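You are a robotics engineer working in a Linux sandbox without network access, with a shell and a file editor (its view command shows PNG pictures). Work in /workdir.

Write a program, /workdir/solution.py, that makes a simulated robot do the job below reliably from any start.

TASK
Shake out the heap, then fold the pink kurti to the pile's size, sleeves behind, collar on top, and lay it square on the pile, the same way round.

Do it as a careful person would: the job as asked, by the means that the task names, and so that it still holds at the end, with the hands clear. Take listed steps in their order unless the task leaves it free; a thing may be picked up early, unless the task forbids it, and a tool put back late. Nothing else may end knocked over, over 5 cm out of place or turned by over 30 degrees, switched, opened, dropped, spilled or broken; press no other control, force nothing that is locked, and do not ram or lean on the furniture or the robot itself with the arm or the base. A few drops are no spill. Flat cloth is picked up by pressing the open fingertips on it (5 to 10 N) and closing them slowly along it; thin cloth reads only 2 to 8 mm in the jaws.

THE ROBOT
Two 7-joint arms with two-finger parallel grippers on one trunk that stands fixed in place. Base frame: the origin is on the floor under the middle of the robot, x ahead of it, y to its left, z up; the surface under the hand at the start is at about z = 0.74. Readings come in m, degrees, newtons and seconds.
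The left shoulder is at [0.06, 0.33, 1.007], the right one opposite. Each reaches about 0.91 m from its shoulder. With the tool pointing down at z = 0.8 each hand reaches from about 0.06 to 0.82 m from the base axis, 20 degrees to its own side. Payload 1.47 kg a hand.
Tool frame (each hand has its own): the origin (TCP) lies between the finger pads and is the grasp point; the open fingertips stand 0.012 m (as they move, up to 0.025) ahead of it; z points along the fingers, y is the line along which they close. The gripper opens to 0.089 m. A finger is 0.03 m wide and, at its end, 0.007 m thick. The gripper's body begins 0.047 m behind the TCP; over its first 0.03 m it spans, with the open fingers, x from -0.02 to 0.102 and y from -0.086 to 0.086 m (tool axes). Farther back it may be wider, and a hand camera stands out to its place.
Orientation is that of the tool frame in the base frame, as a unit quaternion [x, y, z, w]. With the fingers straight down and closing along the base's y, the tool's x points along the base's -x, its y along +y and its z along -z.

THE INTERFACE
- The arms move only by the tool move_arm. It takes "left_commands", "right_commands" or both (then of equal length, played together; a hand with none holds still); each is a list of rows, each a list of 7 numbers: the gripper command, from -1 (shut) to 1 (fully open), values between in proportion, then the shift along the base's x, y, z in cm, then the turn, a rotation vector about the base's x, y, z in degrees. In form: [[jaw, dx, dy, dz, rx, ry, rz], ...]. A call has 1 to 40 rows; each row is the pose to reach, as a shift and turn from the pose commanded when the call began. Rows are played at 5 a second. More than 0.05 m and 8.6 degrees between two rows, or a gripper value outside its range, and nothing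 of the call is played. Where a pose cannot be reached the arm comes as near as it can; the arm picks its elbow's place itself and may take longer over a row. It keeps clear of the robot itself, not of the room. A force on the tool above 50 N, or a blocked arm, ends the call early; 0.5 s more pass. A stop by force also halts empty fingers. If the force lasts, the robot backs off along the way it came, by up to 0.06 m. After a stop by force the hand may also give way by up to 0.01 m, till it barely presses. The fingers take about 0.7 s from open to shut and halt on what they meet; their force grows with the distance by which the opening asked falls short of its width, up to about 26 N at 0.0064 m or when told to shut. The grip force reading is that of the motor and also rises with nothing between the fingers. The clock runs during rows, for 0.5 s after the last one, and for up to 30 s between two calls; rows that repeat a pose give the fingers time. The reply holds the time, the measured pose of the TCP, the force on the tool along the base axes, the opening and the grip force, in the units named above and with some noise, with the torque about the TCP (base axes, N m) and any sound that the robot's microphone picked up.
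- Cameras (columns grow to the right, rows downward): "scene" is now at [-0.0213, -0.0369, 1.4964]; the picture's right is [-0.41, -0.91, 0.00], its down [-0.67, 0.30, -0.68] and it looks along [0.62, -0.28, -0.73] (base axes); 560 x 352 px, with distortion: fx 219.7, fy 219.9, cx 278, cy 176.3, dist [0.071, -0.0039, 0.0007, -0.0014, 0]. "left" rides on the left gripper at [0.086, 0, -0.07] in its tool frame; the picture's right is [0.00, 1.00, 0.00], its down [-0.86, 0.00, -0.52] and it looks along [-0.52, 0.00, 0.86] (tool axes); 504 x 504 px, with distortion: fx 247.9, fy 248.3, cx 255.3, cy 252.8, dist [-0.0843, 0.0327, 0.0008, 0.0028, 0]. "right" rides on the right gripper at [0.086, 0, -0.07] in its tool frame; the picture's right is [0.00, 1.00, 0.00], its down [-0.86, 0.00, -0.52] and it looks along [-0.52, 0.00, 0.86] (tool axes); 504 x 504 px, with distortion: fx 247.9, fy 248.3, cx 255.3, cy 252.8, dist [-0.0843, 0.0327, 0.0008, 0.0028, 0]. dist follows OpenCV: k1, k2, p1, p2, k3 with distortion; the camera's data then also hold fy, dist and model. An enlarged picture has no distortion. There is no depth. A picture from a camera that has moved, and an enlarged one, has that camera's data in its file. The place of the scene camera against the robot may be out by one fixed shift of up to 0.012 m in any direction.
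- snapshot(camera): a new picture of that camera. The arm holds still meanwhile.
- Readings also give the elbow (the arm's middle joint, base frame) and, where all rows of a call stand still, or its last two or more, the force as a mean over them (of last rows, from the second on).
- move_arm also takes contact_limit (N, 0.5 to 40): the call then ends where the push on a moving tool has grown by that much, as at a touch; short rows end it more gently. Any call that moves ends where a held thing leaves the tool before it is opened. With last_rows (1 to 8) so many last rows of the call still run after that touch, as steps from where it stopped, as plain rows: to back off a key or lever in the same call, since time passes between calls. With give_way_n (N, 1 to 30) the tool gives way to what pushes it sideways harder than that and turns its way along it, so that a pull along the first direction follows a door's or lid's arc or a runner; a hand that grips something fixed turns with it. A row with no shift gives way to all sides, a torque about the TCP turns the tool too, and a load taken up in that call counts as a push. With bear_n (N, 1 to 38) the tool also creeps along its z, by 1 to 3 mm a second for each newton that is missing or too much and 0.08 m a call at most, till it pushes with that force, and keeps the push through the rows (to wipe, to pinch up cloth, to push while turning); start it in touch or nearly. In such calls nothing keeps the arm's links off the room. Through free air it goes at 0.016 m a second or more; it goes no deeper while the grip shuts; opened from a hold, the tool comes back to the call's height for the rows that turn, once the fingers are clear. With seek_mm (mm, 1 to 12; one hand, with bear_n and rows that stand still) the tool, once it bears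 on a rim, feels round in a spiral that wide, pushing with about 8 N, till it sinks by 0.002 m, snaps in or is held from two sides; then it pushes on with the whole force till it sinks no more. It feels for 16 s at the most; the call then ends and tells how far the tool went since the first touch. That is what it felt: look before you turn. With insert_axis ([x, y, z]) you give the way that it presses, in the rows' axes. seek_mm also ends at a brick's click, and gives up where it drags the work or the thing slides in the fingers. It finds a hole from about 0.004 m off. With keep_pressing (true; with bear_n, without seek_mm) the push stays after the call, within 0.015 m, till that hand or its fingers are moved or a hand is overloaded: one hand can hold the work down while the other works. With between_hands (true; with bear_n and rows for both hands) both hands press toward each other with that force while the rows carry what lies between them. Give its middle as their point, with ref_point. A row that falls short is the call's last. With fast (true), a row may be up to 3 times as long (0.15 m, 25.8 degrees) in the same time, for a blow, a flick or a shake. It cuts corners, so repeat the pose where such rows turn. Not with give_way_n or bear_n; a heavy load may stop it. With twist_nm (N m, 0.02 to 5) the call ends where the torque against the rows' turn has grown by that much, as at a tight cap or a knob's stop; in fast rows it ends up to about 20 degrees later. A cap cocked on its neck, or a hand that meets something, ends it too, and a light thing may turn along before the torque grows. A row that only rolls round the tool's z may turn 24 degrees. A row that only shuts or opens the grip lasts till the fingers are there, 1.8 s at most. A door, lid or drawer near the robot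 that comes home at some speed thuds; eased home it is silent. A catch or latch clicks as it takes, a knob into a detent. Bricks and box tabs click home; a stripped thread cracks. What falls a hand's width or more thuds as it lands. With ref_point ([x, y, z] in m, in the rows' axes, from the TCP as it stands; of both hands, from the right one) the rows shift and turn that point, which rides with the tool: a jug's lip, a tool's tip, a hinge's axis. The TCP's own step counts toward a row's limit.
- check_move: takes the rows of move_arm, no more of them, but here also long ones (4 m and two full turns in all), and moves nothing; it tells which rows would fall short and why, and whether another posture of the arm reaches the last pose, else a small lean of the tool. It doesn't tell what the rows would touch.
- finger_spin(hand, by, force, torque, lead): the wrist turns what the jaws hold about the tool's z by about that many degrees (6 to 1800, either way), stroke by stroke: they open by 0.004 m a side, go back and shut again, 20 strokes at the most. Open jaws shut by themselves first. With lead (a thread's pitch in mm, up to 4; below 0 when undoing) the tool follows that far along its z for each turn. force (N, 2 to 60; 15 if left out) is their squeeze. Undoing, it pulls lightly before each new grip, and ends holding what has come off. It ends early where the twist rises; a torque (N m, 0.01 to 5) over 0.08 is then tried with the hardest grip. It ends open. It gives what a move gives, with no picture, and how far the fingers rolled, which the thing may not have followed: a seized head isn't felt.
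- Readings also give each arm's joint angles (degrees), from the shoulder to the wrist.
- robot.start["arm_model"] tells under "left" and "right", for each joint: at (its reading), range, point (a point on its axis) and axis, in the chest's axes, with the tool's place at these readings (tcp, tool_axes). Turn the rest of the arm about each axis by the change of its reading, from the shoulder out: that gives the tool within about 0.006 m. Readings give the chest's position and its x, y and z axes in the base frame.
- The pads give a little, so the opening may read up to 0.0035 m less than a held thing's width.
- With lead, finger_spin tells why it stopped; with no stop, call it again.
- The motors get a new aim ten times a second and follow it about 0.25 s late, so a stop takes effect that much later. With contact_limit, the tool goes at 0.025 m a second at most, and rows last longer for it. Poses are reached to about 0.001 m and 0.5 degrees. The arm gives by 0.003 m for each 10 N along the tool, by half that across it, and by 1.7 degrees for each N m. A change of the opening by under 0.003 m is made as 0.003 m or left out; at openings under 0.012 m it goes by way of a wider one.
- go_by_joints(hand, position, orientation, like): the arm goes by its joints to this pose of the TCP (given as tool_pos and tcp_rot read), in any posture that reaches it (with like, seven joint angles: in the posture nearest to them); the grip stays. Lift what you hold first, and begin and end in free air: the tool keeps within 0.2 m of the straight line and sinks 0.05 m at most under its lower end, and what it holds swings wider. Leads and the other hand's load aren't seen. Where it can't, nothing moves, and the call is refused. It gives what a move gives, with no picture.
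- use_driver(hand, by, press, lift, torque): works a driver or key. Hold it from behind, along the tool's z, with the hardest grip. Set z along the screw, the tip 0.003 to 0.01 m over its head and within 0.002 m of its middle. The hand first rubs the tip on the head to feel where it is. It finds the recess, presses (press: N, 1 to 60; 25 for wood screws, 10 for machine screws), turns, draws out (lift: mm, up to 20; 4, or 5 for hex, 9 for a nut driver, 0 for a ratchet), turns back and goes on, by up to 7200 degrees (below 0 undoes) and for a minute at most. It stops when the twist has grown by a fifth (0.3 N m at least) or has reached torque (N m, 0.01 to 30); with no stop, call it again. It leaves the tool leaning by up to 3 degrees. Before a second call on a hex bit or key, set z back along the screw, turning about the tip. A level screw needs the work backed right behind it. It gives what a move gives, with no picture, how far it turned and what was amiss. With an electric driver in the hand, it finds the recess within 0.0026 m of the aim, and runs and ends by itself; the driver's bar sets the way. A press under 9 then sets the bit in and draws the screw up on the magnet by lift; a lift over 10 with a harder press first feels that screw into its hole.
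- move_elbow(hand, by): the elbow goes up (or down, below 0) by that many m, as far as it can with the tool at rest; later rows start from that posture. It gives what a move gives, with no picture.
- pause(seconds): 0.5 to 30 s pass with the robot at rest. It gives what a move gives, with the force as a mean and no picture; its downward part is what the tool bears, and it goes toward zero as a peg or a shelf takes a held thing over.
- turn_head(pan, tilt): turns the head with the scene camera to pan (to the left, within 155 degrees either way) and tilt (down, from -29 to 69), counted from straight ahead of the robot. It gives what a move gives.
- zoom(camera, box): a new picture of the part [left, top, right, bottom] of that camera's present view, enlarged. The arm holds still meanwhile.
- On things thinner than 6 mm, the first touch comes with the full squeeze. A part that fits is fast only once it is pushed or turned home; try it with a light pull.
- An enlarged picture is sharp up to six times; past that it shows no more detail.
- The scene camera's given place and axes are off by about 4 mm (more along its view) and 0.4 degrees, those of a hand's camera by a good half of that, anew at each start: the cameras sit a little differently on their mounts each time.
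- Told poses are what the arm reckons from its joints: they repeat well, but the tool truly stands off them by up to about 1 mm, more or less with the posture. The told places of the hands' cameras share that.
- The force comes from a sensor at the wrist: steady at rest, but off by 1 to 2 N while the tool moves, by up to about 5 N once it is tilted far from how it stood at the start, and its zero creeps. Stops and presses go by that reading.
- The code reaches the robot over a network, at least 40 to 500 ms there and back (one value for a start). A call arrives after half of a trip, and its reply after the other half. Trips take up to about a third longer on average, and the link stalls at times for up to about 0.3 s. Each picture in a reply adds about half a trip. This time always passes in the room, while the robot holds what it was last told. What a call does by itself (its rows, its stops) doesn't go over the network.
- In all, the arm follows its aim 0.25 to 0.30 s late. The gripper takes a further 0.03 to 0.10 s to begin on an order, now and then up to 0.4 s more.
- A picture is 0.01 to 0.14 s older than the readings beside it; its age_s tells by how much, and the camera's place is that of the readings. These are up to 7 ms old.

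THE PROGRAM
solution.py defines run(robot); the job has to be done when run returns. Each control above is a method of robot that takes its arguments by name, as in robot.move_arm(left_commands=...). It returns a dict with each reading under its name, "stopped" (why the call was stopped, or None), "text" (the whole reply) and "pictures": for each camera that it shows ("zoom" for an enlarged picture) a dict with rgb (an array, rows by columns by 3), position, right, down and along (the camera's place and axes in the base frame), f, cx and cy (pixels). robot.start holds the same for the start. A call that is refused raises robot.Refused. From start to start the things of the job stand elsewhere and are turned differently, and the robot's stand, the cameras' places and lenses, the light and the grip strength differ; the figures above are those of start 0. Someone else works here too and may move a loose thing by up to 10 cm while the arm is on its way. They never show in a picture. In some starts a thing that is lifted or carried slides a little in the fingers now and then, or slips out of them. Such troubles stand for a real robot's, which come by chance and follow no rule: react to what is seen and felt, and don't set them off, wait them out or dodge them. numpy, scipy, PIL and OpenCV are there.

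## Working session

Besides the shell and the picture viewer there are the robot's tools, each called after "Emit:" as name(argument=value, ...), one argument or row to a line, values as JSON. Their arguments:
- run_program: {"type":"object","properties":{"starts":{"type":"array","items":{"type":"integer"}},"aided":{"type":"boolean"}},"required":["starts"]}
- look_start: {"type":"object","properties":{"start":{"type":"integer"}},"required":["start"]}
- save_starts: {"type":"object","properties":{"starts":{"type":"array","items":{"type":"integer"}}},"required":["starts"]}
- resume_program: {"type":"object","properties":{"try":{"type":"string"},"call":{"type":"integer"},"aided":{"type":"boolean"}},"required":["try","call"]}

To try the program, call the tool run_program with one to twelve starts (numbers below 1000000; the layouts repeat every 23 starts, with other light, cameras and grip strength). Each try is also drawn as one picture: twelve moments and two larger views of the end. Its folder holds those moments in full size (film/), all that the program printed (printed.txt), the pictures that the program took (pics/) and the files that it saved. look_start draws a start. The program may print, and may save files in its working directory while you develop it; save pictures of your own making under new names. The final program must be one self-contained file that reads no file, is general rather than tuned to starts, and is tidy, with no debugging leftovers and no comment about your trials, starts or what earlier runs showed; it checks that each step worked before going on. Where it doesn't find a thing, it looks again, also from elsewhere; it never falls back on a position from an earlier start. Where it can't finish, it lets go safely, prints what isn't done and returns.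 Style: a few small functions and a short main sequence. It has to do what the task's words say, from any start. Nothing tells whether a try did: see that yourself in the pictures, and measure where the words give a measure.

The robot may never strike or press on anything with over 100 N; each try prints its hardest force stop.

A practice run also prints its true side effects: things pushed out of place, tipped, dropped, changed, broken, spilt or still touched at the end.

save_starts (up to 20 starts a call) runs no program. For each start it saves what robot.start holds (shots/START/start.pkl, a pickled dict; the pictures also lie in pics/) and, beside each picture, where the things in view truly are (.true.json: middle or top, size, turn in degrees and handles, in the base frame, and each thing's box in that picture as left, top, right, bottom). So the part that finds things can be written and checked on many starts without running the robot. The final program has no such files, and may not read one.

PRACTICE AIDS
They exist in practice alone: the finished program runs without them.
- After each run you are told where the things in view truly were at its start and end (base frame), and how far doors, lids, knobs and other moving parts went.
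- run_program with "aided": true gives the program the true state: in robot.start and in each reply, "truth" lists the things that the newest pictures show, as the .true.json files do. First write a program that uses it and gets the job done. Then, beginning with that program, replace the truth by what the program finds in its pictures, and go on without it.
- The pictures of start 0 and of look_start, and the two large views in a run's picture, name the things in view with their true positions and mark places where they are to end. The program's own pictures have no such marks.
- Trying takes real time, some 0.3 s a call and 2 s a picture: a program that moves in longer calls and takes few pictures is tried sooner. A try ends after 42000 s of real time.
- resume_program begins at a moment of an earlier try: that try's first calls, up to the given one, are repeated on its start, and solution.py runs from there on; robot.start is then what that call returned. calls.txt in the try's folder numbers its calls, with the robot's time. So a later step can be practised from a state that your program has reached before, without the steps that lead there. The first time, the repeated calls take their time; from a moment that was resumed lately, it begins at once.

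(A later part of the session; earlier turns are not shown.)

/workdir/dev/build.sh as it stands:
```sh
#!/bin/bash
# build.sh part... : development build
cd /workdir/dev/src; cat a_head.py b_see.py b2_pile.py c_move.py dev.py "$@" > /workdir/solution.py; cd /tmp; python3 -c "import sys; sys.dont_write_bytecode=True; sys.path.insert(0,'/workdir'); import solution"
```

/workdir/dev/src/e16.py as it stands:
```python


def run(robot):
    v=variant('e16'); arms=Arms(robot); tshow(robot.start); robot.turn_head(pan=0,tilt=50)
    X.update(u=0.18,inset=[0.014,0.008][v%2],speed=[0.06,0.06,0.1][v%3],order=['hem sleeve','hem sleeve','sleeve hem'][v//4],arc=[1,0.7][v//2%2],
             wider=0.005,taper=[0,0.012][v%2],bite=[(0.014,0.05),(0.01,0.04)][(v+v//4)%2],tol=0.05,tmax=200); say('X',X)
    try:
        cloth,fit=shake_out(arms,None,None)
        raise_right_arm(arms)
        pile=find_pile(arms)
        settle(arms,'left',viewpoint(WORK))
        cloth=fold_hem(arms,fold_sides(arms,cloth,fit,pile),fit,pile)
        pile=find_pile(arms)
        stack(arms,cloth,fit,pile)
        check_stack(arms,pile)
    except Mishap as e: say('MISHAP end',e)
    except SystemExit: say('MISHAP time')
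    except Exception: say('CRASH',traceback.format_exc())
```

```bash
cd /workdir; cat dev/src/d_act.py
```

```text
# ---------------------------------------------------------------- looking round

WORK = np.array([0.46, 0.32])  # the middle of the free part of the table
REST = {"left": pose((0.3, 0.66), 0.98, 20, gap=0.089), "right": pose((0.45, -0.02), 1.0, 0, gap=0.089)}
ELBOW_UP = {"left": [0, -32, 0, 105, 0, 94, 0], "right": [0, -3, 40, 115, 2, 68, 37]}
ELBOW_IN = [35, 35, -45, 112, 0, 45, -90]  # keeps the right forearm off the wall
FAST = 0.12


def viewpoint(spot, z=1.22):
    """The pose that puts a hand's camera straight above a spot."""
    return pose(np.asarray(spot) - (0.07, 0), z, 0, (12, 0), 0.089)


def settle(arms, hand, p):
    """Bring a free hand to a pose, with the elbow up."""
    if arms.poses[hand][2] < 1.4:
        arms.go({hand: p}, step=FAST)
    if abs(np.subtract(arms.reading[hand + "_joint angles"], ELBOW_UP[hand])[:3]).max() > 25:
        arms.go_by_joints(hand, p, ELBOW_UP[hand])


def raise_right_arm(arms):
    """Leave the whole table to the left arm."""
    settle(arms, "right", REST["right"])
    arms.go_by_joints("right", pose((0.364, -0.33), 1.51, 0, (50, 0), 0.089), [0, -25, 0, 60, 0, 95, 0])


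def survey(arms):
    """The kurti, if it lies on the free part of the table."""
    settle(arms, "left", viewpoint(WORK))
    cloth = find_cloth(arms.look("left"))
    if cloth and not cloth.whole and cloth.middle[1] > 0.1:
        arms.go({"left": viewpoint(np.clip(cloth.middle, (0.36, 0.2), (0.56, 0.45)))}, step=FAST)
        cloth = find_cloth(arms.look("left"))
    return cloth if cloth and cloth.middle[1] > 0.1 else None


def search(arms):
    """The kurti, wherever it lies."""
    glimpses = []
    for view in (pose((0.4, -0.24), 1.05, 0, (40, 0), 0.089), viewpoint((0.44, -0.14), 1.2)):
        arms.go({"left": REST["left"], "right": view}, step=FAST)
        cloth = find_cloth(arms.look("right"))
        if cloth and cloth.whole and cloth.middle[1] < 0.1:
            return cloth
        glimpses.append(cloth)
    settle(arms, "right", REST["right"])
    glimpses = [cloth for cloth in glimpses + [survey(arms)] if cloth]
    if not glimpses:
        raise Mishap("the kurti is not to be seen")
    return max(glimpses, key=lambda cloth: len(cloth.cells))


def find_pile(arms):
    for x, z in ((0.41, 1.15), (0.5, 1.2), (0.34, 1.2)):
        pictures = []
        for y in (0.06, -0.18):
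            arms.go({"left": viewpoint((x, y), z)}, step=FAST)
            pictures.append(arms.picture("left"))
        pile = measure_pile(pictures)
        if pile:
            say("PILE", round(pile.level, 4), pile.middle, pile.angle, round(pile.length, 3), round(pile.width, 3), "true", *[(t["centre"], t["yaw"] + 90) for t in TRUTH.values() if "yellow" in t["name"]])  #DEV
            return pile
    raise Mishap("the pile is not to be seen")


# ---------------------------------------------------------------- handling cloth

def grip_pose(hand, spot, closing, z=TABLE, gap=0.05):
    """A pose with both fingertips level, closing as nearly along `closing` as the arm's reach allows."""
    outward = heading(spot - SHOULDER[hand][:2])
    options = []
    for off in range(-90, 91, 10):
        camera = outward + wrap(closing + 90 + off - outward, 180)
        for lean in range(-20, 50, 4):
            p = pose(spot, z, camera, lean * towards(camera), gap)
            if not overreach(hand, p) and not overreach(hand, p + [0, 0, 0.06, 0, 0, 0, 0]):
                options.append((abs(off) + 2 * abs(lean), p))
    if not options:
        raise Mishap("the cloth is out of reach")
    return min(options, key=lambda option: option[0])[1]


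def raised(poses, by):
    return {hand: p + [0, 0, by, 0, 0, 0, 0] for hand, p in poses.items()}


def check_hold(arms, hands):
    if not all(arms.holds(hand) for hand in hands):
        raise Mishap("the cloth is not in the fingers")


def pinch(arms, grips):
    """Press the open fingertips on the cloth and close them along it."""
    arms.go(raised(grips, 0.12), raised(grips, 0.08), step=FAST)
    arms.go(raised(grips, 0.007), contact_limit=6)
    still = {hand: arms.here(hand) for hand in grips}
    arms.go(still, {hand: arms.here(hand, gap=0) for hand in grips}, rows=3, bear_n=7)
    say("PINCH", {h: (grips[h][6], round(arms.poses[h][2], 4), arms.reading[h + "_opening"], arms.reading[h + "_grip_force"], arms.reading[h + "_contact_force"][2]) for h in grips})  #DEV
    check_hold(arms, grips)


def pinch_pair(arms, spots, closings):
    pairs = sorted(zip(spots, closings), key=lambda pair: -pair[0][1])
    pinch(arms, {hand: grip_pose(hand, *pair) for hand, pair in zip(HANDS, pairs)})


def let_go(arms, hands, gap=0.05):
    check_hold(arms, hands)
    opened = {hand: arms.here(hand, gap=gap) for hand in hands}
    arms.go(opened, opened, raised(opened, 0.08))


def shake(arms, hands):
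    still = {hand: arms.here(hand) for hand in hands}
    up = {hand: arms.here(hand, (-0.02, 0, 0.09)) for hand in hands}
    arms.go(*[up, still] * 3, step=0.14)
    check_hold(arms, hands)


def recover(arms):
    """After a mishap: lift the hands and open them, but for one that still holds. Tells which."""
    holder = next((hand for hand in HANDS if arms.holds(hand)), None)
    opened = {hand: arms.here(hand, gap=0 if hand == holder else 0.05) for hand in HANDS}
    arms.go(opened, opened, {hand: pose(p[:2], max(p[2], 0.9), p[3], p[4:6], p[6]) for hand, p in opened.items()})
    return holder


# ---------------------------------------------------------------- shaking out

def pick_up(arms, cloth, depth):
    """Take the kurti by the near corner that sticks out most, `depth` from its tip. Tells the hand."""
    corner = max(corners(cloth), key=lambda c: (c.tip[0] < cloth.middle[0], norm(c.tip - cloth.middle) - 0.2 * c.blunt))
    spot = corner.tip + depth * corner.inward
    if norm(spot - SHOULDER["left"][:2]) < 0.68:
        raise_right_arm(arms)
        pinch(arms, {"left": grip_pose("left", spot, 90)})
        return "left"
    grip = pose(np.maximum(spot, (0, -0.44)), TABLE, 90, (0, -15), 0.05)
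    arms.go({"left": REST["left"], "right": pose((0.45, -0.2), 0.98, 90, gap=0.05)}, step=FAST)
    arms.go_by_joints("right", grip + [0, 0, 0.12, 0, 0, 0, 0], ELBOW_IN)
    pinch(arms, {"right": grip})
    return "right"


def hang_and_trail(arms, hand):
    """Shake the cloth hanging from one hand, then trail it across the table."""
    far, near = np.array([(0.4, 0.44), (0.42, 0.05)] if hand == "right" else [(0.42, 0.19), (0.36, 0.6)])
    start = arms.here(hand)
    high = np.clip(start[:2], (0.35, -0.25), (0.5, 0.5))
    camera = 50 if hand == "right" else 0
    arms.go({hand: pose((start[:2] + high) / 2, max(start[2], 0.98), start[3], start[4:6])},
            {hand: pose(high, 1.27, camera)}, step=0.1)
    if hand == "right":
        arms.go({"left": REST["left"], "right": pose(far, 1.23, camera)}, step=0.1)
    else:
        arms.go({"left": pose(far, 1.23, camera)}, step=0.1)
        settle(arms, "right", REST["right"])
    shake(arms, [hand])
    arms.go({hand: pose(far, 1.19, camera)}, {hand: pose(near + (far - near) / 4, 0.86, camera / 2)},
            {hand: pose(near, 0.82, camera / 2)}, step=0.06)
    check_hold(arms, [hand])


def take_far_corner(arms, hand):
    """Shake the cloth in one hand, and pinch the corner that hung lowest with the other."""
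    hang_and_trail(arms, hand)
    free = OTHER[hand]
    arms.go({free: viewpoint(WORK + (-0.04, 0.1 if free == "left" else -0.2), 1.15)}, step=FAST)
    cloth = find_cloth(arms.look(free))
    if not cloth:
        raise Mishap("the kurti is not to be seen")
    corner = max(corners(cloth), key=lambda c: norm(c.tip - arms.poses[hand][:2]))
    pinch(arms, {free: grip_pose(free, corner.tip + 0.022 * corner.inward, heading(corner.inward) + 90)})


def both(arms, middle, z, line, width):
    """Poses of two hands that hold an edge level; `line` is its heading from right to left."""
    turn = wrap(line - heading(arms.poses["left"][:2] - arms.poses["right"][:2]))
    return {hand: pose(middle + SIDE[hand] * width / 2 * towards(line), z,
                       np.clip(arms.poses[hand][3] + turn, -95, 130)) for hand in HANDS}


def lay_out(arms, drop, end, trail, stretch=False):
    """Lift the edge that both hands hold, shake it, and lay it down at `end`
    with the `drop` of cloth that hangs from it toward the heading `trail`."""
    line = 90 + wrap(trail, 180)
    apart = lambda: norm(arms.poses["left"][:3] - arms.poses["right"][:3]) - 0.015
    aloft = lambda width: both(arms, np.array([0.42, end[1]]), TABLE + drop + 0.05, line, width)
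    width = apart()
    arms.go(raised({hand: arms.here(hand) for hand in HANDS}, 0.08), aloft(width), step=0.09)
    if stretch:
        arms.go(aloft(0.5), contact_limit=2.5)
        width = apart()
        arms.go(aloft(width))
    say("WIDTH %.3f" % width, arms.reading["left_contact_force"], arms.reading["right_contact_force"])  #DEV
    check_hold(arms, HANDS)
    shake(arms, HANDS)
    at = lambda back, height: both(arms, end + back * towards(trail), TABLE + height, line, width)
    arms.go(*[at(drop + 0.02, drop + 0.05)] * 5, at(drop + 0.02, drop - 0.01), at(0.06, 0.025), at(0, 0.01), step=X["speed"])
    let_go(arms, HANDS)


def lay_by_corners(arms, hand, any_spot=True):
    """Lay the cloth out by two far corners. From any spot, the hands first change over to a corner."""
    if any_spot:
        take_far_corner(arms, hand)
        let_go(arms, [hand])
        arms.go({hand: REST[hand]}, step=FAST)
        hand = OTHER[hand]
    take_far_corner(arms, hand)
    lay_out(arms, 0.33, np.array([0.31, 0.355]), -6, stretch=True)


def lay_by_apex(arms, cloth):
    """A kurti laid by a sleeve and the opposite hem corner is a triangle whose apex is the other sleeve."""
    tips = corners(cloth)
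    apex = max(tips, key=lambda c: c.tip @ towards(-6))
    pair = [apex, max(tips, key=lambda c: norm(c.tip - apex.tip))]
    if norm(pair[0].tip - pair[1].tip) < 0.22:
        raise Mishap("no two corners lie far enough apart")
    pinch_pair(arms, [c.tip + 0.018 * c.inward for c in pair], [heading(c.inward) + 90 for c in pair])
    lay_out(arms, 0.33, np.array([0.31, 0.355]), -6, stretch=True)


def edge_spots(cloth, fit, down, out):
    """The spots just inside the cloth's outline that are nearest to a pair of points of the pattern."""
    nearest = [np.argmin(norm(cloth.outline - fit.place((down, side * out)))) for side in (1, -1)]
    return cloth.outline[nearest] - X['inset'] * cloth.normals[nearest]


def lay_by_shoulders(arms, cloth, fit):
    spots = edge_spots(cloth, fit, 0.038 + 0.55 * (X["u"] - 0.133), X["u"])
    down = fit.own(spots)[:, 0].mean()
    pinch_pair(arms, spots, [fit.angle + 90] * 2)
    lay_out(arms, LENGTH - down, np.array([0.245 + down, 0.335]), -6)


def lay_by_hem(arms, cloth, fit):
    pinch_pair(arms, edge_spots(cloth, fit, LENGTH + 0.01, 0.132), [fit.angle + 90] * 2)
    lay_out(arms, 0.41, np.array([0.66, 0.31]), 174)


def lay_again(arms, cloth, last):
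    """Lay the kurti out by the end that lies well, which smooths the other end. Tells how it did."""
    hem, collar = fit_pattern(cloth, "hem"), fit_pattern(cloth, "collar")
    say("FIT", last, "collar %.2f" % collar.score, round(collar.angle), collar.face_up, "hem %.2f" % hem.score, round(hem.angle), hem.face_up)  #DEV
    shows = collar.score > (0.5 if last == "hem" else 0.65) and last != "shoulders"
    wrong_way_round = shows and collar.face_up == (abs(collar.angle) < 90)
    if hem.score > 0.68 and last != "hem" and not wrong_way_round:
        lay_by_hem(arms, cloth, hem)
        return "hem"
    if shows and not wrong_way_round:
        lay_by_shoulders(arms, cloth, collar)
        return "shoulders"
    if last == "corners" and not wrong_way_round:
        lay_by_apex(arms, cloth)
        return "apex"
    corner = min(corners(cloth), key=lambda c: c.tip[1])  # from the right, it comes to lie on the left
    raise_right_arm(arms)
    pinch(arms, {"left": grip_pose("left", corner.tip + 0.022 * corner.inward, heading(corner.inward) + 90)})
    lay_by_corners(arms, "left", any_spot=not wrong_way_round)
    return "corners"


def shake_out(arms, holder, last):
    """Shake the kurti and lay it out, again and again, until it lies flat and face down."""
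    for attempt in range(12):
        if arms.reading["t"] > X["tmax"]: raise SystemExit  #DEV
        try:
            cloth = None
            if last and not holder:
                settle(arms, "right", REST["right"])
                cloth = survey(arms)
            fit = cloth and flat_fit(cloth)
            if fit:
                return cloth, fit
            if cloth:
                last = lay_again(arms, cloth, last)
            else:
                holder = holder or pick_up(arms, search(arms), 0.033 + 0.005 * (attempt % 4))
                lay_by_corners(arms, holder, any_spot=bool(last))
                holder, last = None, "corners"
        except Mishap as mishap:
            say("MISHAP", mishap)  #DEV
            print("Shaking out again:", mishap)
            holder, last = recover(arms), last and "mishap"
    raise Mishap("the kurti does not lie flat")


# ---------------------------------------------------------------- folding and stacking

def fold_over(arms, spot, goal, height):
    """Pinch an edge of the cloth and carry it over to the goal in an arc. Looks at the result."""
    way = goal - spot
    grip = grip_pose("left", spot, heading(way), gap=0.04)
    pinch(arms, {"left": grip})
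    at = lambda share, rise: {"left": pose(spot + share * way, TABLE + height + X["arc"] * rise * norm(way), grip[3])}
    arms.go(at(0.15, 0.25), at(0.5, 0.42), step=0.03)
    arms.go(at(0.85, 0.25), at(1, 0), step=0.03)
    let_go(arms, ["left"], 0.03)
    cloth = survey(arms)
    if not cloth:
        raise Mishap("the kurti is not to be seen")
    say("NOTE top", TRUTH.get("pink kurti", {}).get("top_z"))  #DEV
    return cloth


def side_spot(cells, side, part):
    """Where to pinch one side of the kurti, in the pattern's own terms."""
    if part == "hem":
        return cells[np.argmax(cells @ (1, side))] - (0.018, side * 0.016)
    band = cells[(cells[:, 0] < 0.24) if part == "sleeve" else abs(cells[:, 0] - 0.26) < 0.015]
    return band[side * band[:, 1] > np.max(side * band[:, 1]) - 0.03].mean(0)


def fold_sides(arms, cloth, fit, pile):
    """Fold both sides with their sleeves on to the back, to a strip as wide as the pile."""
    flat = fit.own(cloth.cells)
    for side in (-1, 1):
        for part in X["order"].split():
            half = pile.width / 2 + X["wider"] - (X["taper"] if part == "hem" else 0)
            goal = side_spot(flat, side, part) * (1, -1) + (0, 2 * side * half)
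            spot = side_spot(fit.own(cloth.cells), side, part)
            cloth = fold_over(arms, fit.place(spot), fit.place(goal), 0.012 if part == "sleeve" else 0.008)
    strip(cloth, fit, "STRIP")  #DEV
    check_shape(cloth, fit, LENGTH + 0.01, pile.width)
    return cloth


def fold_hem(arms, cloth, fit, pile):
    """Fold the hem up on to the back, to a packet as long as the pile."""
    cells = fit.own(cloth.cells)
    top, bottom = np.percentile(cells[:, 0], [0.3, 98])
    middle = extent(cells[cells[:, 0] < pile.length])[:, 1].mean()
    spot, goal = bottom - 0.014, 2 * (top + pile.length - 0.003) - bottom + 0.014
    cloth = fold_over(arms, fit.place((spot, middle)), fit.place((goal, middle)), 0.016)
    strip(cloth, fit, "PACK")  #DEV
    check_shape(cloth, fit, pile.length, pile.width)
    return cloth


def check_shape(cloth, fit, length, width):
    size = np.ptp(extent(fit.own(cloth.cells)), axis=0)
    say("NOTE shape", size, "fill %.2f" % (area(cloth.mask) / size.prod()))  #DEV
    if (abs(size - (length, width)) > X["tol"]).any() or area(cloth.mask) < 0.75 * size.prod():
        raise Mishap("the fold is not square or not of the pile's size")


def strip(cloth, fit, name):  #DEV
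    cells = fit.own(cloth.cells)  #DEV
    say(name, np.percentile(cells[:, 0], [0, 100]), [(1000 * np.percentile(cells[abs(cells[:, 0] - d) < 0.01, 1], [0, 100])).round().astype(int).tolist() for d in (0.05, 0.12, 0.2, 0.28, 0.34, 0.39) if (abs(cells[:, 0] - d) < 0.01).any()])  #DEV


def stack(arms, cloth, fit, pile):
    """Lift the packet by its fold, and lay it on the pile collar first, which turns it face up."""
    cells = fit.own(cloth.cells)
    top, bottom = np.percentile(cells[:, 0], [0.3, 98])
    middle = extent(cells[cells[:, 0] > bottom - 0.06])[:, 1].mean()
    half = (bottom - top) / 2
    on_table = lambda down, up, gap=0: {"left": pose(fit.place((down, middle)), TABLE + up, fit.angle - 90, gap=gap)}
    on_pile = lambda along, up: {"left": pose(pile.middle + along * towards(pile.angle), pile.level + up,
                                              wrap(pile.angle - 90))}
    settle(arms, "left", viewpoint(WORK))
    pinch(arms, on_table(bottom - X["bite"][0], 0.005, X["bite"][1]))
    arms.go(on_table(bottom - 0.03, 0.08), on_table(top + 0.03, 0.24), on_table(top + 0.06, 0.32),
            on_pile(half + 0.02, 0.28), step=0.045)
    check_hold(arms, ["left"])
    arms.robot.snapshot(camera="scene")  #DEV
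    arms.go(*[on_pile(half + 0.02, 0.28)] * 3, on_pile(half + 0.02, 0.21), on_pile(0.09 - half, 0.06),
            on_pile(X["bite"][0] + 0.018 - half, 0.031), step=0.03)
    arms.picture("right")  #DEV
    let_go(arms, ["left"], X["bite"][1])


def check_stack(arms, pile):
    """The kurti has to cover the pile edge to edge, with its embroidered front up and in the middle."""
    arms.go({"left": viewpoint(pile.middle, 1.12)}, step=FAST)
    view = arms.look("left", pile.level + 0.022)
    mask = ndimage.binary_fill_holes(biggest(view.pink))
    stitches = view.warm & ndimage.binary_erosion(mask, iterations=3)
    if area(mask) < 0.02 or stitches.sum() < 30:
        raise Mishap("the kurti is not face up on the pile")
    off = extent(pile.own(CELLS[mask])) - np.outer([-0.5, 0.5], (pile.length, pile.width))
    aside = pile.own(CELLS[stitches])[:, 1].mean()
    say("NOTE stack", (1000 * off.T.ravel()).round(), "aside %.3f" % aside, "bare %.4f" % area(view.yellow & ~grow(mask, 0.024)), "top", TRUTH.get("pink kurti", {}).get("top_z"))  #DEV
    if abs(off).max() > 0.02 or abs(aside) > 0.022 or area(view.yellow & ~grow(mask, 0.024)) > 0.0004:
        raise Mishap("the kurti is not square on the pile")
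```

```bash
cd /workdir; cat dev/src/b_see.py dev/src/b2_pile.py
```

```text
# ---------------------------------------------------------------- seeing

def top_view(picture, height):
    """A hand camera's picture on a level plane: which cells are seen, pink, yellow or green."""
    axes = np.array([picture[k] for k in ("right", "down", "along")])
    rays = (np.dstack([CELLS, np.full(CELLS.shape[:2], height)]) - picture["position"]) @ axes.T
    x, y = np.clip(np.moveaxis(rays[..., :2] / np.maximum(rays[..., 2:], 1e-3), -1, 0), -2, 2)
    k1, k2, p1, p2, k3 = picture["dist"]
    r2 = x * x + y * y
    bulge = 1 + k1 * r2 + k2 * r2 ** 2 + k3 * r2 ** 3
    col = picture["cx"] + picture["f"] * (x * bulge + 2 * p1 * x * y + p2 * (r2 + 2 * x * x))
    row = picture["cy"] + picture["fy"] * (y * bulge + 2 * p2 * x * y + p1 * (r2 + 2 * y * y))
    image = np.asarray(picture["rgb"], np.float32)
    above_fingers = 0.57 * image.shape[0]
    seen = (r2 < 3) & (col > 1) & (col < image.shape[1] - 2) & (row > 1) & (row < above_fingers)
    rgb = cv2.remap(image, col.astype(np.float32), row.astype(np.float32), cv2.INTER_LINEAR)
    rgb = cv2.GaussianBlur(rgb, (0, 0), 0.6) + 4
    darkest = rgb[seen].min(1)
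    rgb /= np.median(rgb[seen][darkest > 0.7 * np.percentile(darkest, 90)], axis=0)
    red, blue = np.log(rgb[..., 0] / rgb[..., 1]), np.log(rgb[..., 2] / rgb[..., 1])
    pink = seen & (red > 0.72) & (blue > 0.1)
    pink = seen & (red > 0.42) & (blue > 0) & grow(ndimage.binary_opening(pink), 0.004)
    return SimpleNamespace(seen=seen, pink=pink, light=rgb.mean(2), rgb=rgb,
                           yellow=seen & (red > -0.05) & (blue < -0.45),
                           green=seen & (red < -0.3) & (blue < -0.15),
                           warm=seen & (red > 0.1) & (blue < -0.1) & (rgb[..., 0] > 0.45))


def grow(mask, by):
    return cv2.distanceTransform((~mask).astype(np.uint8), cv2.DIST_L2, 5) <= by / CELL


def biggest(mask):
    labels, count = ndimage.label(mask)
    return labels == 1 + np.argmax(np.bincount(labels.ravel())[1:]) if count else mask


def area(mask):
    return mask.sum() * CELL ** 2


def sample(image, points):
    cells = (np.asarray(points) - CORNER) / CELL
    return ndimage.map_coordinates(image.astype(np.float32), np.moveaxis(cells, -1, 0), order=1)


def find_cloth(view):
    """The kurti in a top view: its cells, its outline with outward normals, its embroidery."""
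    pile = biggest(view.yellow)
    pile = grow(pile, 0.008) if area(pile) > 0.003 else np.zeros_like(pile)
    stitches = view.warm & ~pile & grow(view.pink, 0.008)
    mask = biggest(view.pink | stitches)
    if area(mask & view.pink) < 0.002:
        return None
    mask = ndimage.binary_fill_holes(mask)
    soft = cv2.GaussianBlur(mask.astype(np.float32), (0, 0), 2)
    contours = cv2.findContours(mask.astype(np.uint8), cv2.RETR_EXTERNAL, cv2.CHAIN_APPROX_NONE)[0]
    outline = CORNER + CELL * max(contours, key=len)[::2, 0, ::-1]
    normals = -np.stack([sample(slope, outline) for slope in np.gradient(soft)], -1)
    normals /= norm(normals)[:, None] + 1e-9
    in_view = sample(view.seen, outline + 0.006 * normals) > 0.9
    return SimpleNamespace(mask=mask, cells=CELLS[mask], middle=CELLS[mask].mean(0),
                           outline=outline[in_view], normals=normals[in_view], whole=in_view.all(),
                           stitches=CELLS[stitches & ~view.pink & (soft > 0.9)], view=view)


def corners(cloth, radius=0.026):
    """Where the outline comes to a point: the tip, the way into the cloth, and how blunt it is."""
    tree = cKDTree(cloth.cells)
    near = tree.query_ball_point(cloth.outline, radius)
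    blunt = np.array([len(cells) for cells in near]) * CELL ** 2 / (np.pi * radius ** 2)
    found = []
    for i in np.argsort(blunt):
        tip = cloth.outline[i]
        if (blunt[i] < 0.42 or not found) and all(norm(tip - c.tip) > 0.04 for c in found):
            inward = cloth.cells[near[i]].mean(0) - tip
            found.append(SimpleNamespace(tip=tip, inward=inward / norm(inward), blunt=blunt[i]))
    return found


def draw_pattern():
    """Points along the pattern's edges, with their outward normals and their edges' names."""
    points, normals, names = [], [], []
    for a, b, name in zip(HALF, HALF[1:], EDGES):
        count = int(norm(b - a) / 0.005)
        for side in (1, -1):
            points += [(a + (b - a) * (k + 0.5) / count) * (1, side) for k in range(count)]
            normals += [towards(heading(b - a) + 90) * (1, side)] * count
            names += [name] * count
    shape = np.vstack([HALF, HALF[-2:0:-1] * (1, -1)]).astype(np.float32)
    grid = np.mgrid[0:LENGTH:0.008, -0.248:0.25:0.008].reshape(2, -1).T
    inside = grid[[cv2.pointPolygonTest(shape, tuple(p), True) > 0.006 for p in grid]]
    return SimpleNamespace(points=np.array(points), normals=np.array(normals),
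                           names=np.array(names), inside=inside)


PATTERN = draw_pattern()


def rough_fits(cloth, weights, keep=16):
    """Places (neck, angle) of the pattern for which much of the outline votes."""
    found = []
    for angle in range(0, 360, 8):
        axes = turned(angle)
        i, j = np.nonzero((PATTERN.normals @ axes @ cloth.normals.T > 0.94) & (weights > 0)[:, None])
        necks = cloth.outline[j] - PATTERN.points[i] @ axes - cloth.middle
        votes = np.histogram2d(*necks.T, bins=120, range=[(-0.48, 0.48)] * 2, weights=weights[i])[0]
        votes = ndimage.gaussian_filter(votes, 0.9)
        peaks = np.argwhere((votes == ndimage.maximum_filter(votes, 7)) & (votes > 0.6 * votes.max()))
        found += [(votes[tuple(p)], cloth.middle - 0.476 + 0.008 * p, angle) for p in peaks]
    kept = []
    for _, neck, angle in sorted(found, key=lambda f: -f[0]):
        if len(kept) < keep and all(norm(neck - n) > 0.06 or abs(wrap(angle - a)) > 20 for n, a in kept):
            kept.append((neck, angle))
    return kept


def refine_fit(cloth, weights, neck, angle):
    """Slide the pattern on to the outline. Tells also how well each of its points lies there."""
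    tree = cKDTree(np.hstack([cloth.outline, 0.018 * cloth.normals]))
    for reach in (0.02, 0.016, 0.013, 0.011, 0.01, 0.01, 0.01, 0.01):
        arms, normals = PATTERN.points @ turned(angle), PATTERN.normals @ turned(angle)
        apart, nearest = tree.query(np.hstack([neck + arms, 0.018 * normals]))
        met = np.exp(-0.5 * (apart / reach) ** 2)
        rows = np.c_[normals, arms[:, 0] * normals[:, 1] - arms[:, 1] * normals[:, 0]]
        gaps = ((cloth.outline[nearest] - neck - arms) * normals).sum(1)
        weighted = rows.T * met * weights
        step = np.linalg.solve(weighted @ rows + np.diag([0.5, 0.5, 0.01]), weighted @ gaps)
        neck, angle = neck + step[:2], angle + np.degrees(step[2])
    return SimpleNamespace(neck=neck, angle=wrap(angle), met=met,
                           place=lambda points: neck + np.asarray(points) @ turned(angle),
                           own=lambda points: (points - neck) @ turned(angle).T)


def fit_pattern(cloth, end):
    """The best place of the pattern's collar end or hem end on a cloth that may be partly folded."""
    down = PATTERN.points[:, 0]
    if end == "collar":
        weights = np.select([down < 0.04, down < 0.192, down < 0.3], [2.0, 1.0, 0.5], 0.15)
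        inside = PATTERN.inside[(PATTERN.inside[:, 0] < 0.2) & (abs(PATTERN.inside[:, 1]) < 0.13)]
    else:
        weights = np.select([down > 0.42, down > 0.28, down > 0.192], [1.0, 1.0, 0.5], 0.0)
        inside = PATTERN.inside[PATTERN.inside[:, 0] > 0.28]
    fits = [refine_fit(cloth, weights, *rough) for rough in rough_fits(cloth, weights)]
    for fit in fits:
        stitches = fit.own(cloth.stitches)
        on_chest = (abs(stitches[:, 0] - 0.155) < 0.1) & (abs(stitches[:, 1]) < 0.075)
        fit.face_up = on_chest.sum() > 30
        fit.filled = sample(cloth.mask, fit.place(inside)).mean()
        fit.score = fit.met @ weights / weights.sum() - (1 - fit.filled)
        if end == "collar":
            fit.score += 0.3 * (on_chest.sum() - (~on_chest).sum()) / max(len(stitches), 400)
    return max(fits, key=lambda fit: fit.score)


def flat_fit(cloth):
    """The pattern's place if the kurti lies flat and face down with its collar near, else None."""
    rough = fit_pattern(cloth, "collar")
    fit = refine_fit(cloth, np.where(PATTERN.names == "sleeve", 0.1, 1.0), rough.neck, rough.angle)
    body = PATTERN.inside[abs(PATTERN.inside[:, 1]) < 0.15]
    edges = [fit.met[PATTERN.names == name].mean() for name in ("neck", "shoulder", "side", "hem")]
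    out = fit.own(cloth.cells)[:, 1]
    say("FLAT", round(fit.angle), np.array(edges), "body %.3f" % sample(cloth.mask, fit.place(body)).mean(), "out %.3f %.3f" % (out.min(), out.max()), "st", len(cloth.stitches))  #DEV
    flat = (sample(cloth.mask, fit.place(body)).mean() > 0.96 and min(edges) > 0.55
            and min(-out.min(), out.max()) > 0.185)
    return fit if flat and not rough.face_up and abs(fit.angle) < 30 else None


def extent(points):
    """Rows: the least and the greatest coordinates, leaving out a few stray points."""
    return np.percentile(points, [0.03, 99.97], axis=0)


def measure_pile(pictures):
    """The pile's top garment from two pictures: its level, middle, collar's heading and size."""
    views = [top_view(picture, TABLE) for picture in pictures]
    masks = [ndimage.binary_fill_holes(biggest(view.yellow)) for view in views]
    if any(area(mask) < 0.02 or (grow(mask, 0.004) & ~view.seen).any() for mask, view in zip(masks, views)):
        return None
    eyes = [np.array(picture["position"]) for picture in pictures]
    rays = [np.append(CELLS[mask].mean(0), TABLE) - eye for mask, eye in zip(masks, eyes)]
    share = np.linalg.lstsq(np.c_[rays[0], -rays[1]], eyes[1] - eyes[0], rcond=None)[0]
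    cells = np.vstack([eye[:2] + s * (CELLS[mask] - eye[:2]) for mask, eye, s in zip(masks, eyes, share)])
    size = lambda angle: np.ptp(extent(cells @ turned(angle).T), axis=0)
    angle = max(min(range(90), key=lambda a: size(a).prod()) + np.array([0, 90]), key=lambda a: size(a)[0])
    middle = extent(cells @ turned(angle).T).mean(0) @ turned(angle)
    along = (cells - middle) @ towards(angle)
    rim = size(angle)[0] / 2 - 0.012
    if (along > rim).sum() > (along < -rim).sum():  # the collar end has a notch and sloping corners
        angle += 180
    say("ENDS", (along > rim).sum(), (along < -rim).sum())  #DEV
    return SimpleNamespace(level=(eyes[0] + share[0] * rays[0])[2], middle=middle, angle=wrap(angle),
                           length=size(angle)[0], width=size(angle)[1],
                           own=lambda points: (points - middle) @ turned(angle).T)
```

```bash
cd /workdir; cat dev/src/c_move.py; cat dev/brief.py; cat dev/seq.py
```

```text
# ---------------------------------------------------------------- moving
# A pose is an array: the fingertips' middle (3), the heading of the hand's camera side (1),
# the fingers' lean toward x and y in degrees (2), and the gap between the fingers (1).

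def pose(spot, z, camera=0.0, lean=(0.0, 0.0), gap=0.0):
    return np.array([*spot, z, camera, *lean, gap], float)


def tool_turn(p):
    return (Rotation.from_rotvec([p[5], -p[4], 0], degrees=True)
            * Rotation.from_euler("xz", [180, p[3]], degrees=True))


def tips_ahead(gap):
    """How far the fingertips stand ahead of the tool's centre point; they swing on an arc."""
    return np.sqrt(0.055 ** 2 - (gap / 2 - 0.009) ** 2) - 0.03


def tool_centre(p):
    return p[:3] - tool_turn(p).apply([0, 0, tips_ahead(p[6])])


def overreach(hand, p):
    """1 where the wrist would be too far out or at the shelf, -1 where too near, else 0."""
    fingers = tool_turn(p).apply([0, 0, 1.0])
    wrist = p[:3] - 0.27 * fingers
    out = wrist - SHOULDER[hand]
    span = np.hypot(out @ fingers, norm(np.cross(out, fingers)) - 0.076)
    at_shelf = wrist[0] > np.interp(wrist[2], [1.14, 1.26], [0.8, 0.55])
    return 1 if span > 0.615 or at_shelf else -1 if span < 0.16 else 0


def within_reach(hand, p):
    """The same pose, leant away from or toward the shoulder as far as the arm needs."""
    p = p.copy()
    for _ in range(40):
        wrong = overreach(hand, p)
        if not wrong:
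            break
        p[4:6] += 2 * wrong * towards(heading(p[:3] - SHOULDER[hand]))
    return p


class Arms:
    """Moves both arms through poses and keeps the latest readings."""

    def __init__(self, robot):
        self.robot = robot
        self.poses = {hand: pose((0, 0), 0, -180, gap=0.089) for hand in HANDS}
        self.take(robot.start)

    def take(self, reply):
        """Go on from where a reply finds the hands."""
        self.reading = reply
        for hand, old in self.poses.items():
            turn = Rotation.from_quat(reply[hand + "_tcp_rot"])
            fingers = turn.apply([0, 0, 1.0])
            lean = np.degrees(np.arccos(np.clip(-fingers[2], -1, 1))) * towards(heading(fingers))
            upright = Rotation.from_rotvec([-lean[1], lean[0], 0], degrees=True) * turn
            camera = old[3] + wrap(heading(upright.apply([1.0, 0, 0])) - old[3])
            tips = np.array(reply[hand + "_tool_pos"]) + fingers * tips_ahead(old[6])
            self.poses[hand] = pose(tips[:2], tips[2], camera, lean, old[6])

    def here(self, hand, by=(0, 0, 0), gap=None):
        p = self.poses[hand].copy()
        p[:3] += by
        p[6] = p[6] if gap is None else gap
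        return p

    def rows_to(self, start, goals, step, turn, rows):
        """Poses for each hand, in step with each other, from the start to the goals."""
        shares = np.linspace(0, 1, 17)
        ways = {h: np.array([p] + [within_reach(h, p + s * (goals.get(h, p) - p)) for s in shares[1:]])
                for h, p in start.items()}
        efforts = [np.maximum(norm(d[:, :3]) / step, (norm(d[:, 3:6]) + 0.1 * norm(d[:, 4:6])) / turn)
                   for d in (np.diff(way, axis=0) for way in ways.values())]
        effort = np.r_[0, np.cumsum(np.max(efforts, axis=0) + 1e-3)]
        marks = np.linspace(0, effort[-1], max(rows, int(effort[-1]) + 1) + 1)[1:]
        return {h: list(np.array([np.interp(marks, effort, part) for part in way.T]).T)
                for h, way in ways.items()}

    def go(self, *legs, step=0.04, rows=1, **options):
        """Move through legs, each a dict of poses by hand, at most `step` metres to a row."""
        fast = step > 0.045
        paths = {hand: [self.poses[hand]] for hand in HANDS if any(hand in leg for leg in legs)}
        for leg in legs:
            ends = {hand: path[-1] for hand, path in paths.items()}
            for hand, more in self.rows_to(ends, leg, step, 22 if fast else 7.5, rows).items():
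                paths[hand] += more
        for first in range(1, max(map(len, paths.values())), 40):
            self.play({h: path[first:first + 40] for h, path in paths.items()}, fast=fast, **options)

    def play(self, paths, **options):
        for hand, path in paths.items():
            now = self.poses[hand]
            options[hand + "_commands"] = [
                [2 * p[6] / 0.089 - 1, *100 * (tool_centre(p) - tool_centre(now)),
                 *(tool_turn(p) * tool_turn(now).inv()).as_rotvec(degrees=True)] for p in path]
        reply = self.robot.move_arm(**options)
        self.poses.update({hand: path[-1] for hand, path in paths.items()})
        self.reading = reply; note(self, options)  #DEV
        self.take(reply)
        astray = any(norm(self.poses[hand][:3] - path[-1][:3]) > 0.025 for hand, path in paths.items())
        feeling = "bear_n" in options or "contact_limit" in options
        if (reply["stopped"] or astray) and not feeling:
            raise Mishap(reply["stopped"] or "an arm fell short")

    def go_by_joints(self, hand, p, like):
        self.take(self.robot.go_by_joints(hand=hand, position=list(tool_centre(p)),
                                          orientation=list(tool_turn(p).as_quat()), like=like))
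        note(self)  #DEV

    def holds(self, hand):
        return self.poses[hand][6] < 0.012 and self.reading[hand + "_opening"] > 0.0008

    def picture(self, hand):
        reply = self.robot.snapshot(camera=hand)
        tshow(reply)  #DEV
        return reply["pictures"][hand]

    def look(self, hand, height=TABLE + 0.004):
        return top_view(self.picture(hand), height)
import sys,glob,re
only=[int(a) for a in sys.argv[2:]]
for d in sorted(glob.glob(f'runs/{sys.argv[1]}_*'),key=lambda d:int(re.search(r'start(\d+)',d).group(1))):
    if only and int(re.search(r'start(\d+)',d).group(1)) not in only: continue
    out=[]; L=open(d+'/log.txt').read().split('\n'); flat=''
    for l in L:
        if l.startswith('X '): out.append(re.sub(r"[{}' ]",'',l[2:]))
        if l.startswith('PINCH'): out.append('P'+'/'.join('%.0f'%(1e4*float(m[0]))+('*' if float(m[1])<12 else '') for m in re.findall(r'\([^,]*, [^,]*, ([^,]*), ([^,]*),',l)))
        if l.startswith('WIDTH'): out.append('w'+l.split()[1][1:])
        if l.startswith('FLAT'):
            m=re.match(r'FLAT (\S+) \[(.*)\] body (\S+) out (\S+) (\S+)',l)
            out.append('\n    '+('flat %s [%s] b%s o%s %s'%(m[1],' '.join('%.0f'%(100*float(x)) for x in m[2].split()),m[3],m[4],m[5]) if float(m[3])>0.9 else ''))
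        if l.startswith('FIT'): out.append('['+l[4:].replace('True','U').replace('False','d').replace('collar ','c').replace(' hem 0',' h0')+']')
        if l.startswith(('MISHAP','CRASH')): out.append('<'+l[7:75]+'>')
        if l.startswith('NOTE top'): out.append('z'+l.split()[-1][2:]); continue
        if l.startswith(('STRIP','PACK','PILE')): out.append('\n      '+l.replace('array','').replace(', ',',')[:230])
        if l.startswith('NOTE'): out.append(l[5:])
        if 'leant' in l or 'knock' in l: out.append(l.strip())
    print(d[9:],re.findall(r'real=(\d+)',' '.join(L))[-1]+'s',' '.join(out))
import sys,glob,re; sys.path.insert(0,'/workdir/dev')
from fits import *
def seq(run,starts=None,n=8,s=0.62,sel=slice(1,None),box=(0.17,0.77,0.03,0.63),out='viz/a.png',pat='*left',pad=True,z=0.744):
    ims=[]
    for d in sorted(glob.glob(f'runs/{run}_*'),key=lambda d:int(re.search(r'start(\d+)',d).group(1))):
        if starts and int(re.search(r'start(\d+)',d).group(1)) not in starts: continue
        row=[crop(base(view_of(f,z)),box,text=name(f),s=s) for f in sorted(glob.glob(f'{d}/pics/{pat}.png'))[sel]]
        if pad and row: row=row[:n]+[row[0]*0]*(n-len(row))
        ims+=row
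    tile(ims,n,out)
if __name__=='__main__': exec('seq('+sys.argv[1]+')')
```

```bash
cd /workdir; dev/build.sh d_act.py e16.py; ls /tmp/var | grep e16 | head -3; rm -rf /tmp/var/e16_*
```

```text
(no output)
```

Emit:
run_program(
  starts=[0,1,2,3,4,5,6,10,11,12,16,17],
  aided=true,
)

```text
start 0: the program ran to its end; ended at 244 s after 93 calls; force stops 0; side effects: none; picture: runs/016_start0/film.png
truly, at the start (base frame, m): pink kurti middle [0.662, -0.377, 0.772], its own corners (two of the hem, then the upper outer ends) [[0.661, -0.298, 0.741], [0.666, -0.371, 0.741], [0.562, -0.422, 0.741], [0.742, -0.326, 0.741]], the middle of its top edge [0.636, -0.46, 0.745], 21% lying open; folded yellow kurti middle [0.389, -0.077, 0.771], turned -81.0 degrees; folded green kurti middle [0.4, -0.066, 0.75], turned -83.0 degrees
truly, at the end (base frame, m): pink kurti middle [0.372, 0.367, 0.746], its own corners (two of the hem, then the upper outer ends) [[0.301, 0.627, 0.742], [0.449, 0.403, 0.741], [0.269, 0.118, 0.749], [0.573, 0.485, 0.747]], the middle of its top edge [0.48, 0.238, 0.742], 65% lying open; folded yellow kurti middle [0.389, -0.077, 0.771], turned -81.0 degrees; folded green kurti middle [0.4, -0.066, 0.75], turned -83.0 degrees; teal end bead middle [0.585, 0.761, 0.749], turned 90.0 degrees; pearl thread middle [0.657, 0.663, 0.745]

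start 1: the program ran to its end; ended at 244 s after 99 calls; force stops 0; side effects: none; picture: runs/016_start1/film.png
truly, at the start (base frame, m): pink kurti middle [0.675, -0.288, 0.772], its own corners (two of the hem, then the upper outer ends) [[0.676, -0.208, 0.741], [0.679, -0.281, 0.741], [0.573, -0.33, 0.741], [0.756, -0.238, 0.741]], the middle of its top edge [0.646, -0.37, 0.745], 21% lying open; folded yellow kurti middle [0.378, -0.136, 0.771], turned -80.0 degrees; folded green kurti middle [0.39, -0.124, 0.75], turned -83.0 degrees
truly, at the end (base frame, m): pink kurti middle [0.393, -0.13, 0.799], its own corners (two of the hem, then the upper outer ends) [[0.449, -0.074, 0.793], [0.447, -0.132, 0.794], [0.389, -0.153, 0.804], [0.481, -0.041, 0.751]], the middle of its top edge [0.482, -0.122, 0.783], 26% lying open; folded yellow kurti middle [0.378, -0.136, 0.771], turned -80.0 degrees; folded green kurti middle [0.39, -0.124, 0.75], turned -83.0 degrees

start 2: the program ran to its end; ended at 257 s after 99 calls; force stops 0; side effects: none; picture: runs/016_start2/film.png
truly, at the start (base frame, m): pink kurti middle [0.681, -0.305, 0.772], its own corners (two of the hem, then the upper outer ends) [[0.673, -0.226, 0.741], [0.685, -0.298, 0.741], [0.585, -0.358, 0.741], [0.756, -0.246, 0.741]], the middle of its top edge [0.662, -0.389, 0.745], 21% lying open; folded yellow kurti middle [0.401, -0.092, 0.771], turned -89.0 degrees; folded green kurti middle [0.412, -0.088, 0.75], turned -92.0 degrees
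truly, at the end (base frame, m): pink kurti middle [0.418, -0.088, 0.799], its own corners (two of the hem, then the upper outer ends) [[0.465, -0.064, 0.783], [0.474, -0.122, 0.786], [0.418, -0.135, 0.805], [0.512, 0.01, 0.75]], the middle of its top edge [0.524, -0.134, 0.779], 27% lying open; folded yellow kurti middle [0.401, -0.092, 0.771], turned -89.0 degrees; folded green kurti middle [0.412, -0.088, 0.75], turned -92.0 degrees

start 3: the program ran to its end; ended at 246 s after 100 calls; force stops 0; side effects: none; picture: runs/016_start3/film.png
truly, at the start (base frame, m): pink kurti middle [0.674, -0.287, 0.772], its own corners (two of the hem, then the upper outer ends) [[0.678, -0.207, 0.741], [0.678, -0.28, 0.741], [0.571, -0.325, 0.741], [0.756, -0.24, 0.741]], the middle of its top edge [0.642, -0.368, 0.745], 21% lying open; folded yellow kurti middle [0.398, -0.107, 0.771], turned -93.0 degrees; folded green kurti middle [0.408, -0.106, 0.75], turned -95.0 degrees
truly, at the end (base frame, m): pink kurti middle [0.396, -0.098, 0.799], its own corners (two of the hem, then the upper outer ends) [[0.465, -0.042, 0.788], [0.487, -0.19, 0.783], [0.388, -0.117, 0.807], [0.405, -0.06, 0.798]], the middle of its top edge [0.481, -0.103, 0.784], 26% lying open; folded yellow kurti middle [0.398, -0.107, 0.771], turned -93.0 degrees; folded green kurti middle [0.408, -0.106, 0.75], turned -95.0 degrees

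start 4: the program ran to its end; ended at 219 s after 99 calls; force stops 0; side effects: none; picture: runs/016_start4/film.png
truly, at the start (base frame, m): pink kurti middle [0.69, -0.316, 0.772], its own corners (two of the hem, then the upper outer ends) [[0.668, -0.239, 0.741], [0.692, -0.308, 0.741], [0.604, -0.385, 0.741], [0.753, -0.245, 0.741]], the middle of its top edge [0.686, -0.403, 0.745], 20% lying open; folded yellow kurti middle [0.4, -0.147, 0.771], turned -59.0 degrees; folded green kurti middle [0.406, -0.142, 0.75], turned -62.0 degrees
truly, at the end (base frame, m): pink kurti middle [0.415, -0.142, 0.796], its own corners (two of the hem, then the upper outer ends) [[0.392, -0.067, 0.792], [0.44, -0.13, 0.783], [0.548, -0.133, 0.746], [0.379, -0.106, 0.792]], the middle of its top edge [0.491, -0.069, 0.776], 29% lying open; folded yellow kurti middle [0.4, -0.147, 0.771], turned -59.0 degrees; folded green kurti middle [0.406, -0.142, 0.75], turned -62.0 degrees

start 5: the program ran to its end; ended at 224 s after 89 calls; force stops 0; side effects: none; picture: runs/016_start5/film.png
truly, at the start (base frame, m): pink kurti middle [0.686, -0.347, 0.772], its own corners (two of the hem, then the upper outer ends) [[0.666, -0.27, 0.741], [0.688, -0.34, 0.741], [0.599, -0.415, 0.741], [0.75, -0.278, 0.741]], the middle of its top edge [0.68, -0.434, 0.745], 21% lying open; folded yellow kurti middle [0.443, -0.08, 0.771], turned -64.0 degrees; folded green kurti middle [0.45, -0.075, 0.75], turned -67.0 degrees
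truly, at the end (base frame, m): pink kurti middle [0.454, 0.324, 0.746], its own corners (two of the hem, then the upper outer ends) [[0.652, 0.167, 0.742], [0.695, 0.448, 0.742], [0.362, 0.537, 0.745], [0.323, 0.121, 0.742]], the middle of its top edge [0.32, 0.341, 0.745], 88% lying open; reel holder middle [0.78, 0.59, 0.763], turned -90.0 degrees; pearl thread middle [0.657, 0.663, 0.745]; folded green kurti middle [0.45, -0.075, 0.75], turned -67.0 degrees; folded yellow kurti middle [0.443, -0.08, 0.771], turned -64.0 degrees; teal end bead middle [0.585, 0.761, 0.749], turned 90.0 degrees

start 6: the program ran to its end; ended at 308 s after 129 calls; force stops 0; side effects: none; picture: runs/016_start6/film.png
truly, at the start (base frame, m): pink kurti middle [0.667, -0.291, 0.772], its own corners (two of the hem, then the upper outer ends) [[0.641, -0.216, 0.741], [0.668, -0.284, 0.741], [0.586, -0.366, 0.741], [0.726, -0.217, 0.741]], the middle of its top edge [0.668, -0.378, 0.745], 21% lying open; folded yellow kurti middle [0.463, -0.099, 0.771], turned -91.0 degrees; folded green kurti middle [0.473, -0.097, 0.75], turned -94.0 degrees
truly, at the end (base frame, m): pink kurti middle [0.466, -0.106, 0.799], its own corners (two of the hem, then the upper outer ends) [[0.475, -0.116, 0.794], [0.539, -0.12, 0.799], [0.489, -0.137, 0.8], [0.495, -0.069, 0.806]], the middle of its top edge [0.587, -0.116, 0.783], 25% lying open; folded yellow kurti middle [0.463, -0.099, 0.771], turned -91.0 degrees; folded green kurti middle [0.473, -0.097, 0.75], turned -94.0 degrees

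start 10: the program ran to its end; ended at 214 s after 89 calls; force stops 0; side effects: none; picture: runs/016_start10/film.png
truly, at the start (base frame, m): pink kurti middle [0.663, -0.378, 0.772], its own corners (two of the hem, then the upper outer ends) [[0.656, -0.299, 0.741], [0.667, -0.371, 0.741], [0.567, -0.431, 0.741], [0.738, -0.32, 0.741]], the middle of its top edge [0.644, -0.462, 0.745], 20% lying open; folded yellow kurti middle [0.433, -0.093, 0.771], turned -109.0 degrees; folded green kurti middle [0.442, -0.091, 0.75], turned -111.0 degrees
truly, at the end (base frame, m): pink kurti middle [0.415, 0.33, 0.746], its own corners (two of the hem, then the upper outer ends) [[0.544, 0.457, 0.746], [0.577, 0.158, 0.741], [0.334, 0.17, 0.751], [0.356, 0.538, 0.748]], the middle of its top edge [0.376, 0.325, 0.746], 68% lying open; folded yellow kurti middle [0.433, -0.093, 0.771], turned -109.0 degrees; folded green kurti middle [0.442, -0.091, 0.75], turned -111.0 degrees; teal end bead middle [0.585, 0.761, 0.749], turned 90.0 degrees; pearl thread middle [0.658, 0.663, 0.745]

start 11: the program ran to its end; ended at 304 s after 121 calls; force stops 0; side effects: none; picture: runs/016_start11/film.png
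truly, at the start (base frame, m): pink kurti middle [0.686, -0.285, 0.772], its own corners (two of the hem, then the upper outer ends) [[0.654, -0.212, 0.741], [0.687, -0.277, 0.741], [0.61, -0.365, 0.741], [0.739, -0.206, 0.741]], the middle of its top edge [0.693, -0.371, 0.745], 21% lying open; folded yellow kurti middle [0.399, -0.14, 0.771], turned -100.0 degrees; folded green kurti middle [0.409, -0.143, 0.75], turned -102.0 degrees
truly, at the end (base frame, m): pink kurti middle [0.406, -0.149, 0.798], its own corners (two of the hem, then the upper outer ends) [[0.485, -0.092, 0.801], [0.488, -0.178, 0.79], [0.424, -0.177, 0.801], [0.42, -0.099, 0.802]], the middle of its top edge [0.515, -0.195, 0.793], 26% lying open; folded yellow kurti middle [0.399, -0.14, 0.771], turned -100.0 degrees; folded green kurti middle [0.409, -0.143, 0.75], turned -102.0 degrees

start 12: the program ran to its end; ended at 215 s after 81 calls; force stops 0; side effects: none; picture: runs/016_start12/film.png
truly, at the start (base frame, m): pink kurti middle [0.563, -0.361, 0.772], its own corners (two of the hem, then the upper outer ends) [[0.567, -0.282, 0.741], [0.567, -0.355, 0.741], [0.459, -0.399, 0.741], [0.646, -0.315, 0.741]], the middle of its top edge [0.531, -0.442, 0.745], 20% lying open; folded yellow kurti middle [0.417, -0.139, 0.771], turned -77.0 degrees; folded green kurti middle [0.427, -0.127, 0.75], turned -79.0 degrees
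truly, at the end (base frame, m): pink kurti middle [0.376, 0.343, 0.746], its own corners (two of the hem, then the upper outer ends) [[0.53, 0.139, 0.742], [0.541, 0.438, 0.747], [0.341, 0.6, 0.75], [0.27, 0.126, 0.748]], the middle of its top edge [0.374, 0.346, 0.746], 70% lying open; folded yellow kurti middle [0.417, -0.139, 0.771], turned -77.0 degrees; folded green kurti middle [0.427, -0.127, 0.75], turned -79.0 degrees; teal end bead middle [0.585, 0.761, 0.749], turned 90.0 degrees; pearl thread middle [0.658, 0.663, 0.745]

start 16: the program ran to its end; ended at 221 s after 100 calls; force stops 0; side effects: none; picture: runs/016_start16/film.png
truly, at the start (base frame, m): pink kurti middle [0.659, -0.266, 0.772], its own corners (two of the hem, then the upper outer ends) [[0.67, -0.187, 0.741], [0.663, -0.26, 0.741], [0.552, -0.295, 0.741], [0.745, -0.227, 0.741]], the middle of its top edge [0.619, -0.343, 0.745], 21% lying open; folded yellow kurti middle [0.409, -0.062, 0.771], turned -114.0 degrees; folded green kurti middle [0.419, -0.058, 0.75], turned -116.0 degrees
truly, at the end (base frame, m): pink kurti middle [0.418, -0.058, 0.8], its own corners (two of the hem, then the upper outer ends) [[0.493, 0.002, 0.781], [0.481, -0.103, 0.784], [0.452, -0.064, 0.806], [0.403, -0.072, 0.803]], the middle of its top edge [0.531, -0.108, 0.783], 26% lying open; folded yellow kurti middle [0.409, -0.062, 0.771], turned -114.0 degrees; folded green kurti middle [0.419, -0.058, 0.75], turned -116.0 degrees

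start 17: the program ran to its end; ended at 216 s after 84 calls; force stops 0; side effects: none; picture: runs/016_start17/film.png
truly, at the start (base frame, m): pink kurti middle [0.661, -0.354, 0.772], its own corners (two of the hem, then the upper outer ends) [[0.676, -0.276, 0.741], [0.666, -0.348, 0.741], [0.554, -0.378, 0.741], [0.749, -0.319, 0.741]], the middle of its top edge [0.619, -0.43, 0.745], 21% lying open; folded yellow kurti middle [0.39, -0.119, 0.771], turned -108.0 degrees; folded green kurti middle [0.399, -0.117, 0.75], turned -110.0 degrees
truly, at the end (base frame, m): pink kurti middle [0.38, 0.337, 0.755], its own corners (two of the hem, then the upper outer ends) [[0.375, 0.46, 0.746], [0.284, 0.228, 0.744], [0.364, 0.327, 0.756], [0.387, 0.399, 0.752]], the middle of its top edge [0.278, 0.359, 0.742], 27% lying open
```

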